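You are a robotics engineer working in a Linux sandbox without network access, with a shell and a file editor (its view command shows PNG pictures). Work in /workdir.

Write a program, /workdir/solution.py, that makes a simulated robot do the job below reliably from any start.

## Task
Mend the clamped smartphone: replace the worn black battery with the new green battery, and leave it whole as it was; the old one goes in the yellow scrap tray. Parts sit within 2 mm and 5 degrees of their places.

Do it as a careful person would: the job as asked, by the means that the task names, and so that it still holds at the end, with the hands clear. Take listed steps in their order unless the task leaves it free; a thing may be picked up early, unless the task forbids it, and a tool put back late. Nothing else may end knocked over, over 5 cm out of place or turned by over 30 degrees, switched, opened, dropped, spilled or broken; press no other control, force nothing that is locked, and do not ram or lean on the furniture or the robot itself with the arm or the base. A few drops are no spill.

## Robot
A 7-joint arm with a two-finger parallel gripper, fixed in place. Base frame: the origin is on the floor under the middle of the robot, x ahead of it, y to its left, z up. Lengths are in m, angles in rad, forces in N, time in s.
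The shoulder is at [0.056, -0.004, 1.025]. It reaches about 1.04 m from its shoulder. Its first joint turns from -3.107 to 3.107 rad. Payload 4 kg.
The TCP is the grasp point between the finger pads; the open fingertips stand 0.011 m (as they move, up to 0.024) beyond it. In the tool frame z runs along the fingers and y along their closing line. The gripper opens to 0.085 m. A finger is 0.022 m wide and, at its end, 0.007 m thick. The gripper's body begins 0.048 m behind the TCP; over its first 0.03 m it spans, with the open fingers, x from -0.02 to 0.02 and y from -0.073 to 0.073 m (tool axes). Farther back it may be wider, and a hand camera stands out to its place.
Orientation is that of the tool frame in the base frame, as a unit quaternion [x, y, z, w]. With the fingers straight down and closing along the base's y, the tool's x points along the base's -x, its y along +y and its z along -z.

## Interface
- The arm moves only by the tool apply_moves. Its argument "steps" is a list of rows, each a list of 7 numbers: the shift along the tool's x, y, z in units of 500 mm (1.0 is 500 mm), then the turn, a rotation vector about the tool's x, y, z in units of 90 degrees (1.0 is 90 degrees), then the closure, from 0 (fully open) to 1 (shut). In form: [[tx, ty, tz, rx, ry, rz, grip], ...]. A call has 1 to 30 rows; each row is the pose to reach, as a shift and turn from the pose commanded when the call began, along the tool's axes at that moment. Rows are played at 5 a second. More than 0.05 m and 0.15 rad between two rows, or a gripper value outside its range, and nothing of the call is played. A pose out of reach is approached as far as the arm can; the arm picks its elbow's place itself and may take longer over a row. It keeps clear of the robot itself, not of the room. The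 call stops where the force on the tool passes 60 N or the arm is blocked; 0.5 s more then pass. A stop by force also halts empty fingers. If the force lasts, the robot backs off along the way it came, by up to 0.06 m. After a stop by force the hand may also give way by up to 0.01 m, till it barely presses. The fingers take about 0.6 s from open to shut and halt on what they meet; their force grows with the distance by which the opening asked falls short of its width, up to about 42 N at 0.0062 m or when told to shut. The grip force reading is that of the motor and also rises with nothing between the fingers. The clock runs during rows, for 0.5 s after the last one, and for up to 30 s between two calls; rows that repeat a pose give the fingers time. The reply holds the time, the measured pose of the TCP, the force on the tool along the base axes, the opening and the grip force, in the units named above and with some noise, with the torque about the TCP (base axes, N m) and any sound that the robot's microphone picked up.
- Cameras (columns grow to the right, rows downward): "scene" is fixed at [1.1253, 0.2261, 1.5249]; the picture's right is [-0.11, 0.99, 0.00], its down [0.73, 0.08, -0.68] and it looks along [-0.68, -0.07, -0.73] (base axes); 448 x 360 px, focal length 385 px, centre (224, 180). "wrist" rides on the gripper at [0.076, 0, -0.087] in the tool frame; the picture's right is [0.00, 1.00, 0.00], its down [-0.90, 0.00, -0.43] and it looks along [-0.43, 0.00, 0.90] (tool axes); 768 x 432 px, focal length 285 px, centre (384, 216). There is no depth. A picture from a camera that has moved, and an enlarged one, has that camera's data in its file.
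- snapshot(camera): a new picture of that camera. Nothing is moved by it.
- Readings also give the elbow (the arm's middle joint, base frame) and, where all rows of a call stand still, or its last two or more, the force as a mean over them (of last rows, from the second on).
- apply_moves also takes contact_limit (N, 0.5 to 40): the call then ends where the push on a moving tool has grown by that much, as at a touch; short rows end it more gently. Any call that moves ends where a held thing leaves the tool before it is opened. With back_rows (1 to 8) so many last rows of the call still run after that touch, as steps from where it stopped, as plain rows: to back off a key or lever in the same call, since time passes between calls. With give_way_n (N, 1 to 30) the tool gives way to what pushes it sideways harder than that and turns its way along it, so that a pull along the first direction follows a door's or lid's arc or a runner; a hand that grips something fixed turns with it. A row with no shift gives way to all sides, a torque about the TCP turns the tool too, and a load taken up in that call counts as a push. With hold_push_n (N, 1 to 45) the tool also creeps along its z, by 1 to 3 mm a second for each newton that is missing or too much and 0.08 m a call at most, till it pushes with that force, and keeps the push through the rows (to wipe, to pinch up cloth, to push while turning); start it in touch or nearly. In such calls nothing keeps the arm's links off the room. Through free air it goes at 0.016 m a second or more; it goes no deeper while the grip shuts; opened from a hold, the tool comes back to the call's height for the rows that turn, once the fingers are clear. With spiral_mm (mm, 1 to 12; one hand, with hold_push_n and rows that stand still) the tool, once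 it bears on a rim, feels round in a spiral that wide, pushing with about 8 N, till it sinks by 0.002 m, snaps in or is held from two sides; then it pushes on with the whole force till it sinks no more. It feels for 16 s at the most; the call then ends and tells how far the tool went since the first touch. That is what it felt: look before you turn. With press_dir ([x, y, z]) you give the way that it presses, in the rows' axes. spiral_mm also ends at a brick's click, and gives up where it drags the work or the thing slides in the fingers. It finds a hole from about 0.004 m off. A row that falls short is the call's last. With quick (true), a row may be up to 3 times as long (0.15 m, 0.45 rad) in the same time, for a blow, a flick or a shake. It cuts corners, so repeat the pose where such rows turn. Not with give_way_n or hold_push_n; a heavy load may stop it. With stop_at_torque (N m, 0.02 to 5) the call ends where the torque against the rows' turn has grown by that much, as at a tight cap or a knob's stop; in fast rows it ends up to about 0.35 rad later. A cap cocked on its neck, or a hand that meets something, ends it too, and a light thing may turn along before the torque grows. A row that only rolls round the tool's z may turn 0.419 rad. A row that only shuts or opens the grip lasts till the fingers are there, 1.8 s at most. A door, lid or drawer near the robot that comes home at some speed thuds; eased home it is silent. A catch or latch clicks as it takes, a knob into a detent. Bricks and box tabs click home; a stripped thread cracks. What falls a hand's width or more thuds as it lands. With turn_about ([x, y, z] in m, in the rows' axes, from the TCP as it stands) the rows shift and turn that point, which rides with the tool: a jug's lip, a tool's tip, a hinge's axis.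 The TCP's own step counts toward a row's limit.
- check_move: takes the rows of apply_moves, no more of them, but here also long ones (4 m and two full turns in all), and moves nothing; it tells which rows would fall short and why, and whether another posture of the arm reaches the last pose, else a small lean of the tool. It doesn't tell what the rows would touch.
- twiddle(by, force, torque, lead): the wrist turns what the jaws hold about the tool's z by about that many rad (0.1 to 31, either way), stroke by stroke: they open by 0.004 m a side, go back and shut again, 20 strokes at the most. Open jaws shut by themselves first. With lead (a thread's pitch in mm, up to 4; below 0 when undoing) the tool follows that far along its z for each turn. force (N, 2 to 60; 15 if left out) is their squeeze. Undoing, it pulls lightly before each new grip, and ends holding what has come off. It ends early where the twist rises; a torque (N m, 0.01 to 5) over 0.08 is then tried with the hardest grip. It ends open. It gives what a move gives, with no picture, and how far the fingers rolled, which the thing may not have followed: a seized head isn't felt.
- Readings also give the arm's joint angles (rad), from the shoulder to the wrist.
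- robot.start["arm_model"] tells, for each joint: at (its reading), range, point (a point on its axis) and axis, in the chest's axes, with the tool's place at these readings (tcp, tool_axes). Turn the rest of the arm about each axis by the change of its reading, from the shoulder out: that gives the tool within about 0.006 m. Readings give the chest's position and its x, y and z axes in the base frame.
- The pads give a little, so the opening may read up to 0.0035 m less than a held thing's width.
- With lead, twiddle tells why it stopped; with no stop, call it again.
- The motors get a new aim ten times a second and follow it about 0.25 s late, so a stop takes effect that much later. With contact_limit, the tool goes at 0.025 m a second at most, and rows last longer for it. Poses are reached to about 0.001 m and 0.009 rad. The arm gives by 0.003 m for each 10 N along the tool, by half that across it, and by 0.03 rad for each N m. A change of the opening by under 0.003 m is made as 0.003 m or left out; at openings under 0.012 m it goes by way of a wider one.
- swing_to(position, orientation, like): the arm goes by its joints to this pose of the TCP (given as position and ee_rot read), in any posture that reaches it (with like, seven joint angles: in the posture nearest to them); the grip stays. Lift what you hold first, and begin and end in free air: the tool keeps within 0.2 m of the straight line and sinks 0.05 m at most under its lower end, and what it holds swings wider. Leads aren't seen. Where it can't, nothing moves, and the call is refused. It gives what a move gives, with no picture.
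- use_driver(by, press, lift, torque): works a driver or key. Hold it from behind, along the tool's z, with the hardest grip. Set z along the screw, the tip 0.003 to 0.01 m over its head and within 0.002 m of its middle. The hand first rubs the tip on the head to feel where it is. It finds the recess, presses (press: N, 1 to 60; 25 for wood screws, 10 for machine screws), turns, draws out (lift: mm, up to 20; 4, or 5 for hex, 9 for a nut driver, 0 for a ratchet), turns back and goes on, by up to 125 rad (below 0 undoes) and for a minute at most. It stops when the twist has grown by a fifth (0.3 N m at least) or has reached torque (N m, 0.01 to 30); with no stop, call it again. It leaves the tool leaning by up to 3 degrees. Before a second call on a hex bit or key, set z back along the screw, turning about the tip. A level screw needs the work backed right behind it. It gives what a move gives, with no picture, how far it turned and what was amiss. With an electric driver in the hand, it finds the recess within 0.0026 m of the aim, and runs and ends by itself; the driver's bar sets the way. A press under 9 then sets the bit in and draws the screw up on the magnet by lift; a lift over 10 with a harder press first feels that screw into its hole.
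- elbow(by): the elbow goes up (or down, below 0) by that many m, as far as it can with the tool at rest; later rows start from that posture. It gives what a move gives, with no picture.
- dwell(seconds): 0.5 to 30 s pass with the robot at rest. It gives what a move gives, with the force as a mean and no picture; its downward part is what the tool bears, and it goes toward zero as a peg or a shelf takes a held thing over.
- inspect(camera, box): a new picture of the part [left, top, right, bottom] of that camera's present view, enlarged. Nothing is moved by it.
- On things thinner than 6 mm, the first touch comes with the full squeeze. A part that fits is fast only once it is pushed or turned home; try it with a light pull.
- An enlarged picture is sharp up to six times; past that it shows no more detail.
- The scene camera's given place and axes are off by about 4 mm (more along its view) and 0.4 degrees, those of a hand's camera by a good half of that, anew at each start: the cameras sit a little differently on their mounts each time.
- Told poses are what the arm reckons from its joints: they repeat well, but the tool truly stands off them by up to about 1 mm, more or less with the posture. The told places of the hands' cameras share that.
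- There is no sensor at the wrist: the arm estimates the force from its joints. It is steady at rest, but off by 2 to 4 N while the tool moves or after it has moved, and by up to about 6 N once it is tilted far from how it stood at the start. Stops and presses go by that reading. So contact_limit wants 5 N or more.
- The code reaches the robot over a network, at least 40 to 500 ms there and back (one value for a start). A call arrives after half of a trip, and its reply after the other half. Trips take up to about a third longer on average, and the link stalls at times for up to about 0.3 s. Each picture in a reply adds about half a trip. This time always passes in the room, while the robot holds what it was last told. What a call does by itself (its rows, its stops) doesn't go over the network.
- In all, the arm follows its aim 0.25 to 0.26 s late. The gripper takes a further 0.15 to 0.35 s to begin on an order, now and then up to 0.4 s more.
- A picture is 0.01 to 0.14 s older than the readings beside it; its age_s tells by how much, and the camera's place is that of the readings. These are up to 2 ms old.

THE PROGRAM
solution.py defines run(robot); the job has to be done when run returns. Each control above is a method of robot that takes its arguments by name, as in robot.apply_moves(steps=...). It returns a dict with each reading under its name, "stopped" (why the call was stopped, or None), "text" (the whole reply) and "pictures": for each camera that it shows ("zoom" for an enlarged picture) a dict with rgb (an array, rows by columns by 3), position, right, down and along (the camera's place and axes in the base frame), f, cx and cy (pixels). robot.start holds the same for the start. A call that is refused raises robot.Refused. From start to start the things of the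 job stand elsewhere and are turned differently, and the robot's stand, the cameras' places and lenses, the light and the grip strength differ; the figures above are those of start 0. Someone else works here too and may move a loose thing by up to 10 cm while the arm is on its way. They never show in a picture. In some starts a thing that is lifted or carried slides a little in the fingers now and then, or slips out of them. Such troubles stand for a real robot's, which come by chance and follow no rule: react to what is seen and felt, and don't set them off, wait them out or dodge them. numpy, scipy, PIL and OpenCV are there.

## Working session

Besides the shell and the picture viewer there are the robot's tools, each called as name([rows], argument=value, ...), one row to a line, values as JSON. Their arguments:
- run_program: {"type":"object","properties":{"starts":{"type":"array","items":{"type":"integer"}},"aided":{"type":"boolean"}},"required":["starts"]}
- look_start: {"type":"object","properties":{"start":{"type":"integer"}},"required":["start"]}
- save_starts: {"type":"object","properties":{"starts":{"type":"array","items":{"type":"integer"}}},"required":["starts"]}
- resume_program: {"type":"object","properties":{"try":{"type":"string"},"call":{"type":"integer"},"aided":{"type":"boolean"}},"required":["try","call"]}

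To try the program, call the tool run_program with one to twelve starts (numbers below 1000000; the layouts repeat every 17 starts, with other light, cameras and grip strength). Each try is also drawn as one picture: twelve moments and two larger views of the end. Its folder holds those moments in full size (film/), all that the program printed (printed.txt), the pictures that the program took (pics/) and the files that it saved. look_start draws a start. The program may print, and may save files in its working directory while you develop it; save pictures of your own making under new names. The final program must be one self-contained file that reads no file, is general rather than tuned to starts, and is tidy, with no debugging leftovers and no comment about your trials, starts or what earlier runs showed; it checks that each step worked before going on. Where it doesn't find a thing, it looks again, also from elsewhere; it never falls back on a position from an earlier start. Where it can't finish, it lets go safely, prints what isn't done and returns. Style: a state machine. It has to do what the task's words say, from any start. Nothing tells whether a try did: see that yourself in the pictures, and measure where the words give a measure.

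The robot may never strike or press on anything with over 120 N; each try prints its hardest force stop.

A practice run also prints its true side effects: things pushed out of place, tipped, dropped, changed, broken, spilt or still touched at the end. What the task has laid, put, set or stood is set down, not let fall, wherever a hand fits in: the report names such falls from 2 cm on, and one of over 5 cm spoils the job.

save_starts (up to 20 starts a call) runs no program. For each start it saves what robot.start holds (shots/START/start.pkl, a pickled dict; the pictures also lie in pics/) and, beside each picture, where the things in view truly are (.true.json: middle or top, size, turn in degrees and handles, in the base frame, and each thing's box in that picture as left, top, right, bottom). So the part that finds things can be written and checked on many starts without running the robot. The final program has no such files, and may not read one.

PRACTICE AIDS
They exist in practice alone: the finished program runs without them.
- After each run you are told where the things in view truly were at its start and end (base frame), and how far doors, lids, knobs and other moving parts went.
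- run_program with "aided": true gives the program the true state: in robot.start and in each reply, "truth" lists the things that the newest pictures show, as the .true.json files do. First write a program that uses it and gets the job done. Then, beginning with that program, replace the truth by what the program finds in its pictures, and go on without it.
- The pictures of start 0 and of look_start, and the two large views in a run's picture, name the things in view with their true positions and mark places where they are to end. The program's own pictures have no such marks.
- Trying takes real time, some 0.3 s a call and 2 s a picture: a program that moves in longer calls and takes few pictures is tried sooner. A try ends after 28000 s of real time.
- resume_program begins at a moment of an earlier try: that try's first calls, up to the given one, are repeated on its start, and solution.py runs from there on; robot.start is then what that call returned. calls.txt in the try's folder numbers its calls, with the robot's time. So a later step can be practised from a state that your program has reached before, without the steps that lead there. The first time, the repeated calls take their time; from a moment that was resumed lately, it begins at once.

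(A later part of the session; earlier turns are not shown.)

```bash
cd /workdir && ls && ls src dev runs | head -100 && wc -l src/* && cat build.sh
```

```text
build.sh
dev
pics
runs
shots
solution.py
src
start0
dev:
ba.py
base.py
e1.py
e2.py
e3.py
lay.py
mont.py
mounts.pkl
refine.py
trace.py
vis.py
vt.py
x0.npy

runs:
002_start1
003_start0
004_start0
005_start0
006_start0
008_start0
009_start0
010_start0
011_start0
012_start0
013_start0
014_start0
015_start0
015_start13
015_start14
015_start4
015_start9
016_start0
017_start1
017_start15
017_start7
017_start9

src:
a_geometry.py
b_models.py
c_vision.py
d_arm.py
e_grasp.py
f_job.py
   69 src/a_geometry.py
  107 src/b_models.py
  173 src/c_vision.py
  179 src/d_arm.py
   72 src/e_grasp.py
  409 src/f_job.py
 1009 total
#!/bin/bash
cd /workdir; cat src/[a-f]_*.py > solution.py
if [ "$1" = trace ]; then cat dev/trace.py >> solution.py; fi
python -c "import ast;ast.parse(open('/workdir/solution.py').read())" && wc -l solution.py
```

```bash
cd /workdir && cat src/a_geometry.py src/b_models.py src/c_vision.py
```

```text
"""Replace the battery of a clamped smartphone.

Cover, coil plate and connector come off and are laid aside, the worn battery goes to the scrap
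tray, then the new battery and the three parts are pressed home in the reverse order.

Lengths are in mm and poses are 4x4 matrices in the base frame, unless a name says otherwise.
"""
from dataclasses import dataclass, field
from enum import Enum, auto
from itertools import product

import cv2
import numpy as np
from scipy.spatial.transform import Rotation

UP = np.array([0.0, 0.0, 1.0])


# ---------------------------------------------------------------- geometry

def pose(position=(0, 0, 0), turn=(0, 0, 0)):
    matrix = np.eye(4)
    matrix[:3, :3] = Rotation.from_rotvec(np.array(turn, float)).as_matrix()
    matrix[:3, 3] = position
    return matrix


def flat(x, y, z, yaw=0.0):
    return pose((x, y, z), (0, 0, yaw))


def moved(matrix, shift):
    return pose(shift) @ matrix


def apply(matrix, points):
    return np.asarray(points, float) @ matrix[:3, :3].T + matrix[:3, 3]


def between(a, b):
    """Pose b as seen from pose a."""
    return np.linalg.solve(a, b)


def turn_of(matrix):
    return Rotation.from_matrix(matrix[:3, :3]).as_rotvec()


def yaw_of(matrix):
    return np.arctan2(matrix[1, 0], matrix[0, 0])


def tilt_of(matrix):
    return np.arccos(min(1.0, abs(matrix[2, 2])))


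def wrap(angle):
    return (angle + np.pi) % (2 * np.pi) - np.pi


def ramp(value, low, high):
    return np.clip((value - low) / (high - low), 0, 1)


def fingertip(width):
    """How far the fingertips stand beyond the TCP at this opening (four-bar linkage)."""
    link = 57.15
    return 10.2 + link * (np.sqrt(1 - (width / 2 / link - 0.087) ** 2) - 0.755)


# ---------------------------------------------------------------- shapes of the things

@dataclass(frozen=True)
class Patch:
    """A rounded rectangle of one colour. Its sides keep that colour down to `foot` (None: no clear edge)."""
    colour: str
    x: float
    y: float
    length: float
    width: float
    radius: float
    top: float
    foot: float

    def distance(self, x, y):
        """Signed distance from the outline, negative inside."""
        dx = np.abs(x - self.x) - self.length / 2 + self.radius
        dy = np.abs(y - self.y) - self.width / 2 + self.radius
        outside = np.hypot(np.maximum(dx, 0), np.maximum(dy, 0))
        return outside + np.minimum(np.maximum(dx, dy), 0) - self.radius

    def outline(self, count):
        """Evenly spaced points of the outline, and their outward normals."""
        angle = np.linspace(0, 2 * np.pi, 360, endpoint=False) + np.pi / 360
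        ray = np.stack([np.cos(angle), np.sin(angle)], 1)
        core = np.array([self.length, self.width]) / 2 - self.radius
        line = np.sign(ray) * core + self.radius * ray
        line = np.vstack([line, line[:1]])
        run = np.r_[0, np.cumsum(np.linalg.norm(np.diff(line, axis=0), axis=1))]
        at = (np.arange(count) + 0.5) * run[-1] / count
        points = np.stack([np.interp(at, run, line[:, k]) for k in (0, 1)], 1)
        normals = points - np.clip(points, -core, core)
        return points + (self.x, self.y), normals / np.linalg.norm(normals, axis=1, keepdims=True)


def disc(colour, x, y, diameter, top):
    return Patch(colour, x, y, diameter, diameter, diameter / 2, top, top)


def block(x0, x1, y0, y1, top):
    return Patch('plain', (x0 + x1) / 2, (y0 + y1) / 2, x1 - x0, y1 - y0, 0.1, top, 0)


@dataclass(frozen=True, eq=False)
class Thing:
    """A thing's own frame lies under its middle; x runs along the phone when it is seated."""
    name: str
    size: tuple
    patches: tuple
    symmetric: bool = False     # looks the same after half a turn
    seat: tuple = None          # its place in the station's frame
    hold: tuple = None          # best x of the fingers, and height of their tips
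    leeway: tuple = None        # how far both may be off when it is put into the phone
    handle: int = 0             # the patch that the fingers close on
    snaps: bool = True          # is heard going home; otherwise it only sinks to its floor

    def height(self, x, y):
        """Height of the top over points of its own frame; far below where it isn't."""
        return np.max([np.where(patch.distance(x, y) < 0, patch.top, -1000) for patch in self.patches], axis=0)

    def corners(self):
        return np.array(list(product((-0.5, 0.5), (-0.5, 0.5), (0, 1)))) * self.size


def battery(name, colour):
    patches = (Patch(colour, 4, 0, 63.2, 43.8, 2.1, 4.1, 0.8), Patch('orange', -32, 0, 7.7, 43.7, 0.3, 2.2, 0),
               Patch('light', 27.6, 0, 9.1, 40, 0.3, 5, 5))
    return Thing(name, (72, 44, 5), patches, seat=(17, 0, 24), hold=(0, 0.7), leeway=(7, 1.5), snaps=False)


COVER = Thing('back cover', (147, 72, 21),
              (Patch('blue', 0, 0, 146.6, 71.2, 8.4, 7.9, None), disc('light', 4, 0, 35.6, 21),
               disc('dark', -57.9, 16.9, 11.7, 12.2), disc('dark', -43.9, 16.9, 11.7, 12.2)),
              seat=(0, 0, 24), hold=(4, 11.5), leeway=(8, 5), handle=1)
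PLATE = Thing('coil plate', (78, 56, 3),
              (Patch('dark', 0, 0, 78, 56, 0.5, 3, 0), disc('orange', -6, 0, 44.3, 3.2), disc('plain', -6, 0, 19.5, 3.2)),
              seat=(29, 0, 29), hold=(0, -2), leeway=(12, 3))
CONNECTOR = Thing('connector', (16, 24, 4.4),
                  (Patch('orange', 0, 0, 16, 24, 1.5, 4, 0.5), Patch('plain', 0, 0, 9, 16, 0.8, 4.4, 4.4)),
                  symmetric=True, seat=(-20.6, 0, 26.7), hold=(-3, 1.2), leeway=(3, 1.5))
WORN = battery('worn battery', 'dark')
FRESH = battery('new battery', 'green')
TRAY = Thing('scrap tray', (85, 125, 20), (Patch('yellow', 0, 0, 85, 125, 7, 19.3, None),), symmetric=True)
TRAY_WALL, TRAY_FLOOR = 4.5, 4.0

# The repair station; its frame lies on the mat under the middle of the clamped phone.
RIB_TOP = 7
STATION = Thing('station', (635, 190, 34), (
    block(-310, 325, -105, 85, 0), block(-98, 98, -49, 49, 12), block(-72, 72, -36, 36, 24),      # mat, holder, phone
    block(-86, 86, -20, 20, 24), block(85, 104, -8, 8, 28),                                       # clamp
    block(-67, -19, -30, 30, 26.8), block(-65, -36, -27, -2, 30), block(-66, -38, 10, 24, 33),    # board
    block(52, 68, -30, 30, 29), *(block(59, 63, y - 2, y + 2, 34) for y in (-18, 18)),            # pegs
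    *(block(x, x + 15, y - 1, y + 1, 27.5) for x in (-19, 37) for y in (-23.3, 23.3)),            # rails
    *(block(135, 195, y - 2, y + 2, RIB_TOP) for y in (-72, -46, 22, 48)),
    *(block(x - 2, x + 2, -85, 15, RIB_TOP) for x in (-278, -246))))

# Where parts can lie so that the fingers get round them again: x, y, z and yaw at the station.
ACROSS = -np.pi / 2
RESTS = {
    COVER: [(-180, -10, 0, ACROSS), (-200, -10, 0, ACROSS), (-160, -10, 0, ACROSS)],
    PLATE: [(-262, -35, RIB_TOP, ACROSS), (165, -59, RIB_TOP, 0), (165, 35, RIB_TOP, 0)],
    CONNECTOR: [(-121, 0, 0, 0), (-121, -65, 0, 0), (-121, 55, 0, 0), (0, -80, 0, 0)],
    FRESH: [(165, -59, RIB_TOP, 0), (165, 35, RIB_TOP, 0)],
    WORN: [(165, -59, RIB_TOP, 0), (165, 35, RIB_TOP, 0)],
}


# ---------------------------------------------------------------- seeing

HUES = {'orange': (0, 14, 34, 44, 0.35, 0.55), 'yellow': (24, 33, 54, 68, 0.45, 0.6),
        'green': (70, 95, 145, 170, 0.15, 0.35), 'blue': (203, 213, 240, 260, 0.12, 0.3)}


def likeness(rgb, colour):
    """How well each pixel fits a named colour, from 0 to 1."""
    hue, saturation, value = np.moveaxis(cv2.cvtColor(rgb, cv2.COLOR_RGB2HSV), -1, 0)
    saturation = saturation * value / (value + 15)
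    if colour in HUES:
        a, b, c, d, pale, full = HUES[colour]
        return ramp(hue, a, b) * ramp(hue, d, c) * ramp(saturation, pale, full)
    plain = ramp(saturation, 0.42, 0.2)
    if colour == 'light':
        return plain * ramp(value, 70, 150)
    return plain * ramp(value, 150, 70) if colour == 'dark' else plain


class View:
    """A picture with its camera. `mount` is the correction of the camera's told pose."""

    def __init__(self, picture, mount=None, tool=None, opening=0.0):
        self.rgb = np.asarray(picture['rgb'], np.float32)
        self.focal = picture['f']
        self.centre = np.array([picture['cx'], picture['cy']])
        axes = np.stack([picture[key] for key in ('right', 'down', 'along')], 1)
        self.told = pose(1000 * np.array(picture['position']), Rotation.from_matrix(axes).as_rotvec())
        self.camera = self.told if mount is None else self.told @ mount
        self.tool, self.opening = tool, opening

    def project(self, points):
        local = apply(np.linalg.inv(self.camera), points)
        return self.centre + self.focal * local[..., :2] / np.maximum(local[..., 2:], 1)

    def pixel_size(self, point):
        return max(apply(np.linalg.inv(self.camera), point)[2], 1) / self.focal

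    def sample(self, points, spacing):
        """Colours at a grid of points, smoothed to suit their spacing."""
        blur = 0.4 * spacing / self.pixel_size(points.reshape(-1, 3).mean(0))
        rgb = cv2.GaussianBlur(self.rgb, (0, 0), blur) if blur > 0.5 else self.rgb
        pixels = (self.project(points) - 0.5).astype(np.float32)
        return cv2.remap(rgb, pixels, None, cv2.INTER_LINEAR, borderMode=cv2.BORDER_REPLICATE)

    def shows(self, points):
        """Which points are in the picture and not behind the hand."""
        pixels = self.project(points)
        seen = ((pixels > 2) & (pixels < np.array(self.rgb.shape[1::-1]) - 2)).all(-1)
        if self.tool is None:
            return seen
        to_tool = np.linalg.inv(self.tool)
        eye = apply(to_tool, self.camera[:3, 3])
        ray = apply(to_tool, points) - eye
        for x in (13, 0, -13):
            share = np.minimum((eye[0] - x) / np.maximum(-ray[..., 0], 1e-6), 1)
            px, py, pz = np.moveaxis(eye + share[..., None] * ray, -1, 0)
            span = self.opening / 2 + 10 + 1.1 * (fingertip(self.opening) - pz)
            finger = (pz < fingertip(self.opening) + 2) & (abs(py) > self.opening / 2 - 1.5) & (abs(py) < span)
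            seen &= ~((px < 13.5) & (finger | (pz < -32)))
        return seen


def candidates(thing, view, centre, reach, count=2):
    """Likely poses of a thing lying level at the height of `centre`, within `reach` of it."""
    cell = max(0.9, max(thing.size) / 55)
    half = np.hypot(*thing.size[:2]) / 2 + 4 * cell
    axis = np.arange(-round((reach + half) / cell), round((reach + half) / cell) + 1) * cell
    grid = np.stack([*np.meshgrid(axis, axis), np.zeros((len(axis),) * 2)], -1) + centre
    maps = []
    for patch in thing.patches:
        points = grid + UP * patch.top
        maps.append((likeness(view.sample(points, cell), patch.colour) * view.shows(points)).astype(np.float32))
    margin = round(half / cell)
    kx, ky = np.meshgrid(*[np.arange(-margin, margin + 1) * cell] * 2)
    found = []
    for yaw in np.radians(np.arange(0, 360, 7.5)):
        x, y = kx * np.cos(yaw) + ky * np.sin(yaw), ky * np.cos(yaw) - kx * np.sin(yaw)
        distances = [patch.distance(x, y) for patch in thing.patches]
        score = 1.0
        for k, distance in enumerate(distances):
            inside = (distance < 0) & np.all([later > 0 for later in distances[k + 1:]], axis=0)
            around = (distance > 0) & (distance < 3 * cell)
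            kernel = (inside / inside.sum() - 0.6 * around / around.sum()).astype(np.float32)
            score = score * (0.05 + np.maximum(cv2.matchTemplate(maps[k], kernel, cv2.TM_CCORR), 0))
        row, column = np.unravel_index(score.argmax(), score.shape)
        found.append((score.max() ** (1 / len(maps)), flat(*grid[row + margin, column + margin], yaw)))
    best = []
    for score, place in sorted(found, key=lambda entry: -entry[0]):
        if score > 0.25 and not any(alike(place, other, 10, 0.5) for other in best):
            best.append(place)
    return best[:count]


def alike(a, b, distance, angle):
    gap = between(a, b)
    return np.linalg.norm(gap[:3, 3]) < distance and np.linalg.norm(turn_of(gap)) < angle


def find_edges(thing, place, view, reach):
    """Search across each outline of a thing at `place` for the edge of its colour.

    Gives the model points, the planes through the camera that hold the edges found (in the
    camera's axes), and the number of points that were in view.
    """
    side, steps = 3, 8
    step = max(reach / steps, 0.7 * view.pixel_size(place[:3, 3]))
    offsets = np.arange(-steps - side, steps + side + 1) * step
    eye = apply(np.linalg.inv(place), view.camera[:3, 3])
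    points, planes, shown = [], [], 0
    for patch in thing.patches:
        xy, normal = patch.outline(int(14 + (patch.length + patch.width) / 2))
        facing = ((eye[:2] - xy) * normal).sum(1) > 0
        point = np.c_[xy, np.where(facing, patch.foot or 0, patch.top)]
        across = np.c_[normal, np.zeros(len(xy))] @ place[:3, :3].T
        along = np.cross(place[:3, 2], across)
        line = apply(place, point)[:, None] + offsets[:, None] * across[:, None]
        strip = view.sample(np.concatenate([line + shift * along[:, None] for shift in (-0.6, 0, 0.6)], 1), step)
        profile = strip.reshape(len(xy), 3, -1, 3).mean(1)
        windows = np.lib.stride_tricks.sliding_window_view(likeness(profile, patch.colour), 2 * side + 1, 1)
        drop = windows[..., :side].mean(-1) - windows[..., -side:].mean(-1)
        middle = offsets[side:-side]
        best = (drop * (1 - 0.3 * (middle / middle[-1]) ** 2) * (abs(middle) < reach + step)).argmax(1)
        rows = np.arange(len(xy))
        colours = profile[rows[:, None], best[:, None] + np.arange(2 * side + 1)]
        contrast = colours[:, 0] - colours[:, -1]
        share = np.einsum('nkc,nc->nk', colours - colours[:, -1:], contrast)
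        share = np.clip(share / ((contrast ** 2).sum(1, keepdims=True) + 1e-6), 0, 1)
        edge = line[rows, best] + ((share.sum(1) - 0.5) * step)[:, None] * across
        plane = np.cross(edge - view.camera[:3, 3], along) @ view.camera[:3, :3]
        seen = view.shows(apply(place, point)) & view.shows(edge) & ~(facing & (patch.foot is None))
        good = seen & (drop[rows, best] > 0.2)
        points.append(point[good])
        planes.append(plane[good] / np.linalg.norm(plane[good], axis=1, keepdims=True))
        shown += seen.sum()
    return np.vstack(points), np.vstack(planes), shown


def fit(thing, guess, views, slack, reach=4.0, mount_slack=None):
    """Fit a thing's outlines to the views, starting from `guess`.

    `slack` is how far the pose may be off in each of its six ways (mm, rad). With `mount_slack`
    the camera's mount is fitted too. Gives the pose, the share of the outline in view that was
    matched, and the further correction of the mount.
    """
    spread = np.array([*slack, *(mount_slack or ())], float)
    state = np.zeros(len(spread))
    cameras = [view.camera for view in views]

    def unpack(x):
        return guess @ pose(x[:3], x[3:6]), pose(x[6:9], x[9:]) if mount_slack else np.eye(4)

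    def misfit(x):
        place, mount = unpack(x)
        return np.concatenate([(apply(between(camera @ mount, place), points) * planes).sum(1)
                               for camera, (points, planes, _) in zip(cameras, edges)])

    for scope in (reach, reach, reach / 2, 1.5, 1.0, 0.8):
        edges = [find_edges(thing, unpack(state)[0], view, scope) for view in views]
        for _ in range(4):
            error = misfit(state)
            slope = np.stack([(misfit(state + 1e-4 * unit) - error) / 1e-4 for unit in np.eye(len(state))], 1)
            weight = 4 / (1 + (error / (0.3 * scope)) ** 2) ** 2
            normal = slope.T @ (weight[:, None] * slope) + np.diag(spread ** -2)
            state -= np.linalg.solve(normal, slope.T @ (weight * error) + state / spread ** 2)
        for view, camera in zip(views, cameras):
            view.camera = camera @ unpack(state)[1]
    blur = max(0.4, 0.6 * views[0].pixel_size(guess[:3, 3]))
    quality = (abs(misfit(state)) < blur).sum() / max(40, sum(shown for *_, shown in edges))
    place, mount = unpack(state)
    return place, quality, mount
```

```bash
cd /workdir && cat src/d_arm.py src/e_grasp.py
```

```text
# ---------------------------------------------------------------- moving

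FULL_OPENING = 85.0
FINGER_WIDTH, FINGER_THICKNESS = 22.0, 7.0
SQUEEZE = 8.0                       # opening asked below a thing's width for the full grip force
TOUCH = 6.0                         # N
DOWN = pose(turn=(0, np.pi, 0))     # the tool over a thing: fingers down, closing across it


class Mishap(Exception):
    """A step went wrong; the job can go on after a new look."""


class Arm:
    """Moves the tool to poses in the base frame."""

    def __init__(self, robot):
        self.robot, self.reply = robot, robot.start
        self.aim, self.opening = self.tool, FULL_OPENING
        self.held_width = None
        self.sounds = ''
        model = robot.start['arm_model']
        points = 1000 * np.array(model['point'])
        self.shoulder = points[1] + 1000 * np.array(robot.start['chest position'])
        self.span = np.linalg.norm(np.diff(points[[1, 3, 5]], axis=0), axis=1).sum()
        self.hand_length = np.linalg.norm(1000 * np.array(model['tcp']) - points[5])

    @property
    def tool(self):
        return pose(1000 * np.array(self.reply['position']), Rotation.from_quat(self.reply['ee_rot']).as_rotvec())

    @property
    def width(self):
        return 1000 * self.reply['width']

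    @property
    def force(self):
        return np.array(self.reply['contact_force'])

    def holding(self):
        return self.held_width is not None and self.width > self.held_width - SQUEEZE / 2

    def overreach(self, target):
        """How far the wrist would lie outside the arm's reach (below 0: inside)."""
        return np.linalg.norm(apply(target, (0, 0, -self.hand_length)) - self.shoulder) - self.span + 4

    def swing(self, target):
        """The turn about the vertical that leads to `target`, and the last joint's angle there."""
        def bearing(tool):
            x, y = tool[:2, 3] - self.shoulder[:2]
            return np.arctan2(y, x)
        now = self.reply['joint angles'][6]
        carried = wrap(bearing(target) - bearing(self.aim))
        then = wrap(now + yaw_of(target) - yaw_of(self.aim) - carried)
        return then - now + carried, then

    def reaches(self, target):
        return self.overreach(target) < 0 and abs(self.swing(target)[1]) < 2.7

    def play(self, poses, **options):
        """Run one call through these poses. False if it ended short of the last one."""
        steps = [between(self.aim, target) for target in poses]
        closure = float(np.clip(1 - self.opening / FULL_OPENING, 0, 1))
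        rows = [[*map(float, step[:3, 3] / 500), *map(float, turn_of(step) / (np.pi / 2)), closure] for step in steps]
        self.reply = self.robot.apply_moves(steps=rows, **options)
        text, stop = self.reply['text'], self.reply['stopped'] or ''
        self.sounds += ' '.join(line for line in text.splitlines() if line.startswith('heard'))
        if 'out of reach' in text:
            self.aim = self.tool
            raise Mishap('a place is out of reach')
        if "row's line" in text:
            line = poses[-1][:3, 3] - self.aim[:3, 3]
            got = (self.tool[:3, 3] - self.aim[:3, 3]) @ line / max(line @ line, 1e-9)
            self.aim = moved(self.aim, got * line)
        else:
            self.aim = self.tool if stop else poses[-1]
            error = between(self.aim, self.tool)
            if np.linalg.norm(error[:3, 3]) < 2 and len(poses) > 1 and not options:
                self.aim = self.aim @ pose(0.3 * error[:3, 3], 0.3 * turn_of(error))     # the reckoning drifts
        if self.held_width and not self.holding():
            raise Mishap('it slipped out of the fingers')
        if stop and 'left the tool' not in stop and 'contact_limit' not in options:
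            raise Mishap('the hand met something')
        return not stop

    def path(self, start, target, count):
        """`count` poses along the straight way, turning the way that the last joint allows."""
        swing = self.swing(target)[0]
        rest = turn_of(between(pose(turn=swing * UP) @ start, target))
        poses = []
        for share in np.arange(1, count + 1) / count:
            poses.append(pose(turn=share * swing * UP) @ start @ pose(turn=share * rest))
            poses[-1][:3, 3] = (1 - share) * start[:3, 3] + share * target[:3, 3]
        return poses

    def move(self, target, stride=40.0, touch=False):
        """Go straight to `target`. With `touch`, stop at a contact and give False."""
        options = {'contact_limit': TOUCH} if touch else {}
        for _ in range(12):
            turn = abs(self.swing(target)[0]) + np.arccos(min(1, self.aim[:3, 2] @ target[:3, 2]))
            count = int(max(np.linalg.norm(target[:3, 3] - self.aim[:3, 3]) / stride, turn / 0.13)) + 1
            poses = self.path(self.aim, target, count)[:min(30, int(1.8 * count / max(turn, 0.01)))]
            if self.play(poses, **options):
                if len(poses) == count:
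                    return True
            elif 'left the tool' not in self.reply['stopped']:
                return False
        raise Mishap('the arm does not get there')

    def shift(self, vector, **options):
        return self.move(moved(self.aim, vector), **options)

    def travel(self, target, height, stride=40.0):
        """Go to `target` with the TCP no lower than `height` on the way."""
        if self.aim[2, 3] < height - 2:
            self.shift(UP * (height - self.aim[2, 3]), stride=stride)
        self.move(moved(target, UP * max(0, height - target[2, 3])), stride)
        if target[2, 3] < height:
            self.move(target, stride)

    def set_opening(self, opening):
        self.opening = float(np.clip(opening, 0, FULL_OPENING))
        self.play([self.aim])

    def level(self, height, tolerance=0.3):
        """Bring the TCP to a height more exactly than one move does."""
        for _ in range(5):
            error = height - self.tool[2, 3]
            if abs(error) < tolerance:
                break
            self.shift(UP * 0.8 * error)

    def lower(self, target, overshoot):
        """Come down onto `target` by touch. Gives how far above it the tool stopped."""
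        for _ in range(3):
            before = self.tool[2, 3]
            free = self.shift(UP * (target[2, 3] - overshoot - self.aim[2, 3]), stride=2, touch=True)
            gap = self.tool[2, 3] - target[2, 3]
            if free or gap < 2.5 or before - self.tool[2, 3] < 1:
                break
        if free and overshoot:
            self.shift(UP * (self.tool[2, 3] - self.aim[2, 3]))
        return gap

    def release(self, room):
        self.held_width = None
        self.set_opening(self.width + room)


class Eyes:
    """Takes pictures, and keeps the correction of the hand camera's mount."""

    def __init__(self, robot, arm):
        self.robot, self.arm = robot, arm
        self.mount = np.eye(4)
        self.blank = robot.start['pictures']['wrist']
        self.in_tool = between(arm.tool, View(self.blank).told)

    def view(self, reply, name):
        return View(reply['pictures'][name], self.mount, self.arm.tool, self.arm.width)

    def wide(self):
        return self.view(self.robot.snapshot(camera='wrist'), 'wrist')

    def scene(self):
        return View(self.robot.snapshot(camera='scene')['pictures']['scene'])

    def close(self, thing, place, margin):
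        """An enlarged picture of a thing and `margin` around it."""
        lens = View(self.blank)
        lens.camera = self.arm.tool @ self.in_tool @ self.mount
        pixels = lens.project(apply(place, thing.corners() + np.sign(thing.corners()) * (margin, margin, 0)))
        frame = np.array(lens.rgb.shape[1::-1])
        size = frame * np.clip((np.ptp(pixels, axis=0) / frame).max(), 1 / 6, 1)
        corner = np.clip((pixels.min(0) + pixels.max(0) - size) / 2, 0, frame - size)
        box = [int(round(value)) for value in (*corner, *(corner + size))]
        return self.view(self.robot.inspect(camera='wrist', box=box), 'zoom')


# ---------------------------------------------------------------- choosing a grip

@dataclass
class Grasp:
    tool: np.ndarray
    width: float
    opening: float
    score: float = 0.0


def terrain(points, station, places):
    """Height of the station, or of the things that lie on it, under each point."""
    local = apply(np.linalg.inv(station), points)
    height = station[2, 3] + np.maximum(STATION.height(local[:, 0], local[:, 1]), -2)
    for thing, place in places.items():
        x, y, _ = apply(np.linalg.inv(place), np.c_[points[:, :2], np.full(len(points), place[2, 3])]).T
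        top = thing.height(x, y)
        if thing is TRAY:
            top = np.where(TRAY.patches[0].distance(x, y) < -TRAY_WALL, TRAY_FLOOR, top)
        height = np.maximum(height, apply(place, np.c_[x, y, top + 1])[:, 2])
    return height


def finger_points(width, opening):
    """The undersides of both fingers in the tool's frame, all the way from `opening` to `width`."""
    inner = np.linspace(width / 2 + 1, opening / 2, 3)
    section = [(y + dy, fingertip(2 * y)) for y in inner for dy in np.linspace(0, FINGER_THICKNESS + 0.8, 4)]
    section += [(opening / 2 + FINGER_THICKNESS + 1 + out, fingertip(opening) - 8 - 1.4 * out)
                for out in range(0, 24, 3)]
    return np.array([(x, side * y, z) for x in np.linspace(-1, 1, 11) * (FINGER_WIDTH / 2 + 1)
                     for side in (-1, 1) for y, z in section])


def plain_grasp(thing, place, room=8.0):
    """The grip with which a part goes into the phone and comes out of it."""
    width = thing.patches[thing.handle].width
    x, tip = thing.hold
    return Grasp(place @ pose((x, 0, tip + fingertip(width))) @ DOWN, width, width + room)


def plan_grasp(thing, place, station, others, arm):
    """The best grip on a loose thing for which the fingers find room, or None."""
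    handle = thing.patches[thing.handle]
    length, width = thing.size[:2] if thing.handle == 0 else (handle.length, handle.width)
    top = thing.size[2]
    best = None
    for quarter in range(4):
        across, along = (length, width) if quarter % 2 else (width, length)
        middle = np.array([thing.hold[0] if thing.handle or quarter % 2 == 0 else 0, 0, 0])
        sideways = max(along / 2 - 7, 0) if thing.handle == 0 else 0
        base = place @ pose(middle, (0, 0, quarter * np.pi / 2))
        upright = flat(*base[:3, 3], yaw_of(base))
        slope = turn_of(between(upright, base))[0]
        skews = [skew for skew in (0, 0.05, 0.1, 0.2) if skew < abs(slope) - 0.03] + [abs(slope)]
        for offset, skew, room in product(np.unique(np.linspace(-sideways, sideways, 21)), skews, (8, 5.5, 3.5)):
            if across + room > FULL_OPENING - 1:
                continue
            tool = upright @ pose(turn=(slope - np.sign(slope) * skew, 0, 0)) @ DOWN
            tool[:3, 3] = apply(base, (offset, 0, top / 2))
            edges = apply(between(tool, base), [(offset, side * across / 2, top) for side in (-1, 1)])[:, 2]
            tool = tool @ pose((0, 0, edges.max() + top - thing.hold[1] - fingertip(across)))
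            points = apply(tool, finger_points(across, across + room))
            lift = max(0, (terrain(points, station, others) + 0.6 - points[:, 2]).max() / abs(tool[2, 2]))
            tool = tool @ pose((0, 0, -lift))
            overlap = top - thing.hold[1] - lift
            score = (min(overlap, 3.6) + 0.08 * room - 0.03 * abs(offset) - (0, 0.9, 1.2, 0.9)[quarter]
                     - 3 * skew - (1.2 if skew > 0.11 else 0))
            if overlap > 1.8 and arm.reaches(tool) and (best is None or score > best.score):
                best = Grasp(tool, across, across + room, score)
    return best
```

```bash
cd /workdir && cat src/f_job.py dev/trace.py
```

```text
# ---------------------------------------------------------------- the job

class State(Enum):
    SURVEY = auto()     # find the phone, calibrate the hand camera
    LOCATE = auto()     # look at the part of the present step; the step is done if it is where it belongs
    GRASP = auto()
    LIFT = auto()
    LAY = auto()        # set the part down on a rest or in the tray
    INSERT = auto()
    PRESS = auto()
    ADVANCE = auto()
    RECOVER = auto()
    END = auto()


class Goal(Enum):
    ASIDE = 'taken off and laid aside'
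    TRAY = 'put in the scrap tray'
    SEAT = 'pressed home in the phone'


STEPS = ((COVER, Goal.ASIDE), (PLATE, Goal.ASIDE), (CONNECTOR, Goal.ASIDE), (WORN, Goal.TRAY),
         (FRESH, Goal.SEAT), (CONNECTOR, Goal.SEAT), (PLATE, Goal.SEAT), (COVER, Goal.SEAT))

LOOKS_PER_STEP = 12
FREE_HEIGHT = 95.0      # of the empty hand's TCP over the mat
PRESS_FORCE = 49.0      # N
GOOD_FIT = 0.5

# How far a pose may be off its guess: x, y, z in mm, then the turns about them in rad.
LOOSE = (10, 10, 10, 0.3, 0.3, 0.3)
LEVEL = (10, 10, 0.05, 0.001, 0.001, 0.3)
HELD = (5, 0.7, 5, 0.02, 0.1, 0.02)
HELD_BY_KNOB = (5, 0.7, 5, 0.02, 0.1, 0.1)
MOUNT = (2.5, 2.5, 4, 0.005, 0.005, 0.005)


@dataclass
class Progress:
    """What is known about the present step."""
    looks: int = 0
    presses: int = 0
    insertions: int = 0
    tip_change: float = 0.0
    snapped: bool = False
    blocked: list = field(default_factory=list)


class Job:
    def __init__(self, robot):
        self.arm = Arm(robot)
        self.eyes = Eyes(robot, self.arm)
        self.station = None
        self.places = {}        # where each thing was last seen or left
        self.seats = {}         # where each part sat, as seen from the grip on it
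        self.grip = None        # the held part's pose in the tool's frame
        self.steps = list(STEPS)
        self.now = Progress()

    @property
    def part(self):
        return self.steps[0][0]

    @property
    def goal(self):
        return self.steps[0][1]

    def run(self):
        state = State.SURVEY
        while state is not State.END:
            try:
                state = getattr(self, state.name.lower())()
            except Mishap as mishap:
                print(f'{self.part.name}: {mishap}')
                state = State.END if state in (State.SURVEY, State.RECOVER) else State.RECOVER

    # -------- where things belong

    def over_mat(self, height):
        return self.station[2, 3] + height

    def seat(self, thing):
        return self.station @ pose(thing.seat)

    def in_seat(self, thing, place, distance=2.5):
        return alike(self.seat(thing), place, distance, 0.09)

    def on_phone(self, thing, place):
        x, y, _ = apply(between(self.station, place), thing.corners()).T
        return x.min() < 90 and x.max() > -90 and y.min() < 40 and y.max() > -40

    def in_tray(self, place):
        x, y, z = apply(between(self.places[TRAY], place), WORN.corners()).T
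        return TRAY.patches[0].distance(x, y).max() < 0 and z.max() < TRAY.size[2]

    def others(self):
        return {thing: place for thing, place in self.places.items() if thing is not self.part}

    # -------- looking

    def hover(self, place, height, aside=0.0, turn=0.0):
        """Bring the open hand over a place, or as near as the arm reaches."""
        tool = flat(*place[:2, 3], place[2, 3] + height, yaw_of(self.station)) @ pose((0, aside, 0), turn * UP) @ DOWN
        tool[2, 3] = max(tool[2, 3], self.over_mat(FREE_HEIGHT))
        while self.arm.overreach(tool) > -12:
            tool = moved(tool, 0.01 * (self.arm.shoulder - tool[:3, 3]) * (1, 1, 0))
        if self.arm.aim[2, 3] < self.over_mat(FREE_HEIGHT) - 2:
            self.arm.shift(UP * (self.over_mat(FREE_HEIGHT) - self.arm.aim[2, 3]))
        self.arm.opening = FULL_OPENING
        self.arm.move(tool)

    def best_fit(self, thing, view, centre, reach, heights):
        """The best pose of a thing in one view, or None."""
        best, level = None, GOOD_FIT
        for height in heights:
            for guess in candidates(thing, view, np.r_[centre[:2], height], reach):
                place, quality, _ = fit(thing, guess, [view], LEVEL if thing is TRAY else LOOSE, 5)
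                if quality > level:
                    best, level = place, quality
        if best is not None and thing.symmetric:
            if abs(wrap(yaw_of(best) - yaw_of(self.places.get(thing, self.station)))) > np.pi / 2:
                best = best @ pose(turn=np.pi * UP)
        return best

    def measure(self, thing, near):
        """A thing's exact pose from two close views, if it lies near where it is expected."""
        views = []
        for aside in (-50, 0):
            self.hover(near, 90, aside)
            views.append(self.eyes.close(thing, near, 18))
        place = self.best_fit(thing, views[-1], near[:3, 3], 15, [near[2, 3]])
        if place is None:
            return None
        place, quality, _ = fit(thing, place, views, LEVEL if thing is TRAY else LOOSE, 3)
        return place if quality > GOOD_FIT else None

    def find(self, thing):
        """Look for a thing where it was, then all over the station."""
        last = self.places.get(thing)
        place = None if last is None else self.measure(thing, last)
        start = self.station if last is None else last
        heights = [self.over_mat(height) for height in ((0,) if thing is TRAY else (3, 28))]
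        spots = [self.station @ pose((x, y, 0)) for y in (0, 90) for x in (200, 0, -200)]
        for spot in [start, *spots]:
            if place is not None:
                break
            self.hover(flat(*spot[:2, 3], self.over_mat(0)), 190)
            rough = self.best_fit(thing, self.eyes.wide(), spot[:3, 3], 170, heights)
            place = None if rough is None else self.measure(thing, rough)
        if place is None:
            raise Mishap(f'the {thing.name} is not to be seen')
        self.places[thing] = place
        return place

    def see_held(self):
        """Measure how the part sits in the fingers. False if that isn't clear."""
        tool, part = self.arm.tool, self.part
        square = alike(self.square_grip(), self.grip, 1000, 0.1)
        slack = LOOSE if not square else HELD_BY_KNOB if part is COVER else HELD
        views = [self.eyes.close(part, tool @ self.grip, 8)]
        fits = [fit(part, tool @ self.grip, views, slack, 3)]
        if fits[0][1] < 0.7:
            for slide, pitch in product((-12, -6, 0, 6, 12), (-0.25, 0, 0.25)):
                fits.append(fit(part, tool @ pose((slide, 0, 0)) @ self.grip @ pose(turn=(0, pitch, 0)), views, slack, 5))
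        place, quality, _ = max(fits, key=lambda result: result[1])
        if quality > GOOD_FIT:
            self.grip = between(tool, place)
        return quality > GOOD_FIT

    def square_grip(self):
        return np.linalg.inv(plain_grasp(self.part, np.eye(4)).tool)

    def grip_suits_seat(self):
        square = self.square_grip()
        turn = np.abs(turn_of(square @ np.linalg.inv(self.grip)))
        x, _, z = np.abs(np.linalg.inv(self.grip) - np.linalg.inv(square))[:3, 3]
        return (x < self.part.leeway[0] and z < self.part.leeway[1]
                and turn[:2].max() < 0.06 and turn[2] < (0.6 if self.part is COVER else 0.06))

    def carry(self, place, gap):
        """Carry the held part to `gap` above a place, only as high as the way there needs."""
        start, end = self.arm.aim, moved(place @ np.linalg.inv(self.grip), UP * gap)
        box = np.array(list(product(np.linspace(-0.5, 0.5, 30), np.linspace(-0.5, 0.5, 20), [0])))
        load = np.vstack([apply(self.grip, box * np.add(self.part.size, 6)), finger_points(self.arm.width, self.arm.width)])
        height = 0
        for tool in self.arm.path(start, end, 40):
            points = apply(tool, load)
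            height = max(height, tool[2, 3] + 7 + (terrain(points, self.station, self.others()) - points[:, 2]).max())
        self.arm.travel(end, height, stride=25)

    # -------- states

    def survey(self):
        arm, eyes = self.arm, self.eyes
        cover = self.find_phone()
        self.station = flat(*cover[:2, 3], cover[2, 3] - COVER.seat[2], yaw_of(cover))
        views = []
        for along, aside, height, turn in ((0, 0, 170, 0), (-20, -20, 85, ACROSS), (60, -20, 85, ACROSS),
                                           (20, -70, 85, 0), (10, 20, 85, 0)):
            self.hover(cover @ pose((along, 0, 0)), height, aside, turn)
            views.append(eyes.close(COVER, cover, 14))
        cover, quality, mount = fit(COVER, self.seat(COVER), views, (10, 10, 10, 0.001, 0.001, 0.1), 6, MOUNT)
        knob = cover @ pose((COVER.hold[0], 0, COVER.size[2] + fingertip(0))) @ DOWN
        arm.opening = 0
        arm.move(moved(knob, UP * 16))
        arm.set_opening(0)
        gap = arm.lower(knob, 16)
        arm.shift(UP * 30)
        cover, quality, further = fit(COVER, moved(cover, UP * gap), views, LEVEL, 6, MOUNT)
        if abs(gap) > 12 or quality < GOOD_FIT:
            raise Mishap('the phone could not be measured')
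        eyes.mount = mount @ further
        self.station = flat(*cover[:2, 3], cover[2, 3] - COVER.seat[2], yaw_of(cover))
        self.places = {thing: self.seat(thing) for thing in (COVER, PLATE, CONNECTOR, WORN)}
        return State.LOCATE

    def find_phone(self):
        """Look where the fixed camera shows something like the phone, then all over the bench."""
        arm = self.arm
        ahead = arm.shoulder + (450, 0, -240)
        likely = [guess[:2, 3] for guess in candidates(COVER, self.eyes.scene(), ahead, 650, 3)]
        sweep = [arm.shoulder[:2] + 600 * np.array([np.cos(angle), np.sin(angle)]) for angle in (0.7, 0.1, 1.3, -0.5, -1.1)]
        for spot in likely + sweep:
            ray = spot - arm.shoulder[:2]
            over = arm.shoulder[:2] + ray * min(1, 560 / np.linalg.norm(ray))
            arm.move(flat(*over, max(arm.aim[2, 3] - 100, arm.shoulder[2] - 20), np.arctan2(ray[1], ray[0]) + ACROSS) @ DOWN)
            cover = self.best_fit(COVER, self.eyes.wide(), spot, 200, ahead[2] + np.array([0, -50, 50]))
            if cover is not None:
                return cover
        raise Mishap('the phone is not to be seen')

    def locate(self):
        part, goal = self.steps[0]
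        self.now.looks += 1
        if self.now.looks > LOOKS_PER_STEP:
            return State.END
        if goal is Goal.TRAY or (part is FRESH and TRAY not in self.places):
            self.find(TRAY)
        place = self.find(part)
        if goal is Goal.ASIDE and not self.on_phone(part, place):
            return State.ADVANCE
        if goal is Goal.TRAY and self.in_tray(place):
            return State.ADVANCE
        if goal is Goal.SEAT and self.in_seat(part, place):
            if self.now.snapped:
                return State.ADVANCE
            if self.now.presses % 3 < 2:
                return State.PRESS
            self.now.presses += 1
        return State.GRASP

    def grasp(self):
        arm, part, place = self.arm, self.part, self.places[self.part]
        seated = self.in_seat(part, place)
        if seated:
            place = flat(*place[:2, 3], self.seat(part)[2, 3], yaw_of(self.station))
            grasp = plain_grasp(part, place)
        else:
            grasp = plan_grasp(part, place, self.station, self.others(), arm)
        if grasp is None:
            raise Mishap('the fingers find no room round it')
        target = moved(grasp.tool, UP * self.now.tip_change)
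        arm.opening = grasp.opening
        arm.travel(target @ pose((0, 0, -14)), self.over_mat(FREE_HEIGHT - 15))
        arm.set_opening(grasp.opening)
        target_aim = moved(target, 0.5 * (arm.aim[:3, 3] - arm.tool[:3, 3]))
        if not arm.move(target_aim, stride=2, touch=True) and arm.tool[2, 3] - target[2, 3] > 1.5:
            raise Mishap('the fingers came down on something')
        arm.level(target[2, 3])
        arm.set_opening(grasp.width - 2)
        arm.set_opening(grasp.width - SQUEEZE)
        if abs(arm.width - grasp.width) > 1.8:
            self.now.tip_change += 0.6 if arm.width > grasp.width else -0.5
            raise Mishap('the fingers did not close on it')
        arm.held_width = arm.width
        self.grip = between(arm.tool, place)
        self.grip[1, 3] = 0 if part is not COVER else self.grip[1, 3]
        if seated and self.goal is Goal.ASIDE and part not in self.seats:
            seen = self.see_held()
            self.seats[part] = arm.tool @ self.grip if seen else self.seat(part)
        return State.LIFT

    def lift(self):
        arm = self.arm
        start = arm.tool[2, 3]
        while arm.tool[2, 3] - start < 5:
            if arm.aim[2, 3] - arm.tool[2, 3] > 32:
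                raise Mishap('it does not come loose')
            arm.shift(UP * 6, stride=2)
        clear = self.see_held()
        if self.goal is Goal.SEAT and clear and self.grip_suits_seat():
            return State.INSERT
        return State.LAY

    def lay(self):
        arm, part = self.arm, self.part
        if self.goal is Goal.TRAY:
            place = self.places[TRAY] @ pose((0, 0, TRAY_FLOOR))
        else:
            place = self.free_rest()
        self.carry(place, 24 if self.goal is Goal.TRAY else 12)
        self.see_held()
        tool = place @ np.linalg.inv(self.grip)
        arm.move(moved(tool, UP * (arm.aim[2, 3] - tool[2, 3])))
        if arm.lower(tool, 8) > 4:
            self.now.blocked.append(place)
        self.let_go()
        return State.LOCATE

    def free_rest(self):
        """The first of the part's rests on which nothing else lies."""
        rests = [self.station @ flat(*rest) for rest in RESTS[self.part]]
        if self.part is FRESH:
            rests.sort(key=lambda rest: np.linalg.norm(rest[:3, 3] - self.arm.tool[:3, 3]))
        room = np.array(self.part.size[:2]) / 2 + 12
        grid = np.array(list(product(np.linspace(-room[0], room[0], 25), np.linspace(-room[1], room[1], 25), [0])))
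        for rest in rests:
            points = apply(rest, grid)
            taken = (terrain(points, self.station, self.others()) > terrain(points, self.station, {})).any()
            blocked = any(alike(rest, other, 1, 0.1) for other in self.now.blocked)
            if not taken and not blocked and self.arm.reaches(rest @ np.linalg.inv(self.grip)):
                return rest
        return rests[0]

    def let_go(self):
        self.places[self.part] = self.arm.tool @ self.grip
        self.arm.release(7)
        self.arm.shift(UP * 20, stride=10)

    def insert(self):
        arm, part = self.arm, self.part
        seat = self.seats.get(part, self.seat(part))
        self.carry(seat, 13)
        for nudge in ((0, 0), (0, 0), (0.8, 0), (-0.8, 0), (0, 0.8), (0, -0.8)):
            if not self.see_held() or not self.grip_suits_seat():
                return State.LAY
            tool = seat @ pose((*nudge, 0)) @ np.linalg.inv(self.grip)
            for gap in (11, 9, 7):
                arm.move(moved(tool, UP * gap), stride=1)
            arm.sounds = ''
            self.now.insertions += 1
            if arm.lower(tool, 6) < 2.2:
                self.let_go()
                return State.PRESS
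            arm.shift(UP * (tool[2, 3] + 11 - arm.aim[2, 3]), stride=4)
        return State.LAY

    def press(self):
        arm, part = self.arm, self.part
        self.now.presses += 1
        top = self.seat(part) @ pose((COVER.hold[0] if part is COVER else 0, 0, part.size[2] + fingertip(0))) @ DOWN
        arm.opening = 0
        arm.travel(moved(top, UP * 12), top[2, 3] + 12)
        arm.set_opening(0)
        if arm.lower(top, 6) > 3:
            raise Mishap('it stands too high to be pressed')

        def home():
            return 'snap' in arm.sounds if part.snaps else arm.force[2] > 18 and arm.tool[2, 3] < top[2, 3] + 0.45

        while not home() and arm.force[2] < PRESS_FORCE and arm.tool[2, 3] - arm.aim[2, 3] < 36:
            arm.shift(np.r_[0.1 * arm.force[:2], -3], stride=1)
        self.now.snapped = home()
        arm.move(top, stride=8)
        arm.shift(UP * 20)
        return State.LOCATE

    def advance(self):
        self.steps.pop(0)
        self.now, self.arm.sounds = Progress(), ''
        return State.LOCATE if self.steps else State.END

    def recover(self):
        """After a mishap: a part that is still held goes to a rest, an empty hand backs off."""
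        if self.arm.holding():
            self.now.looks += 1
            if self.now.looks <= LOOKS_PER_STEP and not self.in_seat(self.part, self.arm.tool @ self.grip):
                return State.LAY
        self.leave()
        return State.LOCATE

    def leave(self):
        """Set down what is held, and take the hand clear."""
        arm = self.arm
        if arm.holding():
            arm.lower(moved(arm.aim, UP * -60), 0)
        if arm.held_width:
            self.places[self.part] = arm.tool @ self.grip
        if arm.opening < arm.width - 1 or arm.held_width:
            arm.release(7)
        arm.shift(UP * 30, stride=10)


def run(robot):
    job = Job(robot)
    try:
        job.run()
    except robot.Refused as refusal:
        print(f'The robot refused a call: {refusal}')
    try:
        job.leave()
        job.arm.shift(UP * 40)
    except (Mishap, robot.Refused) as trouble:
        print(f'The hand could not be taken clear: {trouble}')
    for part, goal in job.steps:
        print(f'Not done: the {part.name} is not {goal.value}.')
    if not job.steps:
        print('Done: the new battery is in, the phone is whole, the worn battery is in the scrap tray.')

# ======== development tracing (not part of the final program)
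import pickle as _pickle, time as _time
_log = open('trace.txt', 'w', buffering=1); _J = [None]; _fits = []
def _rel(T):
    S = _J[0].station if _J[0] is not None and _J[0].station is not None else np.eye(4)
    g = between(S, T)
    if g[2, 2] < 0: g = g @ DOWN
    return '(%.1f %.1f %.1f | %.1f %.1f %.1f)' % (*g[:3, 3], *np.degrees(turn_of(g)))
def _L(*a): print(*a, file=_log)
def _wrap(cls, name, after):
    f = getattr(cls, name)
    def g(self, *a, **k):
        r = f(self, *a, **k); after(self, r, *a, **k); return r
    setattr(cls, name, g)
for _s in State:
    if _s is State.END: continue
    def _mk(n):
        f = getattr(Job, n)
        def g(self):
            _J[0] = self; _L(f'== {n} {self.part.name} t={self.arm.reply["time_s"]} call={self.arm.robot._n}')
            try: return f(self)
            except Mishap as e: _L('!! MISHAP', e); raise
        setattr(Job, n, g)
    _mk(_s.name.lower())
_play = Arm.play
def _p(self, poses, **o):
    try: return _play(self, poses, **o)
    finally:
        r = self.reply; e = self.tool[:3, 3] - self.aim[:3, 3]
        if _J[0].station is not None: e = e @ _J[0].station[:3, :3]
        x = [l[:70] for l in r['text'].split('\n') if l.startswith(('heard', 'stopped', 'out of'))]
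        _L('    mv', _rel(self.tool), 'e', np.round(e, 1), 'F', np.round(self.force).astype(int), 'w %.1f' % self.width, 'gf %d' % r['gripper_force'], *x)
Arm.play = _p
_fit = fit
def fit(thing, guess, views, slack, reach=4.0, mount_slack=None):
    r = _fit(thing, guess, views, slack, reach, mount_slack)
    _L('     fit', thing.name, len(views), _rel(guess), '->', _rel(r[0]), 'q %.2f' % r[1], *([np.round(r[2][:3, 3], 2), np.round(np.degrees(turn_of(r[2])), 2)] if mount_slack else []))
    return r
_view = Eyes.view
def _v(self, reply, name):
    v = _view(self, reply, name); v.call = self.robot._n - 1
    for t in reply.get('truth', []):
        if 'tilt' in t and any(k in t['name'] for k in ('battery c', 'coil', 'back cover', 'black battery', 'green battery', 'scrap')):
            c = np.array(t['centre']) * 1000; c[2] = t['foot_top_z'][0] * 1000
            if _seen.get(t['name']) != (t['centre'], t['yaw'], t['tilt']):
                _seen[t['name']] = (t['centre'], t['yaw'], t['tilt']); _L('      TRUE', t['name'], _rel(flat(*c, np.radians(t['yaw']))), 'tilt', t['tilt'])
    _meta.append(dict(call=v.call, name=name, tool=v.tool, opening=v.opening, mount=self.mount, station=_J[0].station, part=_J[0].part.name))
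    _pickle.dump(_meta, open('meta.pkl', 'wb')); return v
_seen = {}; _meta = []
Eyes.view = _v
def _held(self, r):
    _L('  held', r, 'part', _rel(self.arm.tool @ self.grip), 'offset', np.round((np.linalg.inv(self.grip) - np.linalg.inv(self.square_grip()))[:3, 3], 2), np.round(np.degrees(turn_of(self.square_grip() @ np.linalg.inv(self.grip))), 1))
    _meta[-1].update(kind='held', thing=self.part.name, place=self.arm.tool @ self.grip, ok=r); _pickle.dump(_meta, open('meta.pkl', 'wb'))
_wrap(Job, 'see_held', _held)
def _meas(self, r, thing, near):
    _L('  measured', thing.name, None if r is None else _rel(r))
    for m in _meta[-2:]: m.update(kind='measure', thing=thing.name, place=r, near=near)
    _pickle.dump(_meta, open('meta.pkl', 'wb'))
_wrap(Job, 'measure', _meas)
_wrap(Arm, 'lower', lambda self, r, *a: _L('  lowered gap %.2f' % r))
_plan = plan_grasp
def plan_grasp(*a):
    t = _time.time(); g = _plan(*a); _L('  plan', g and (_rel(g.tool), g.width, g.opening, round(g.score, 2)), '%.1fs' % (_time.time() - t)); return g
```

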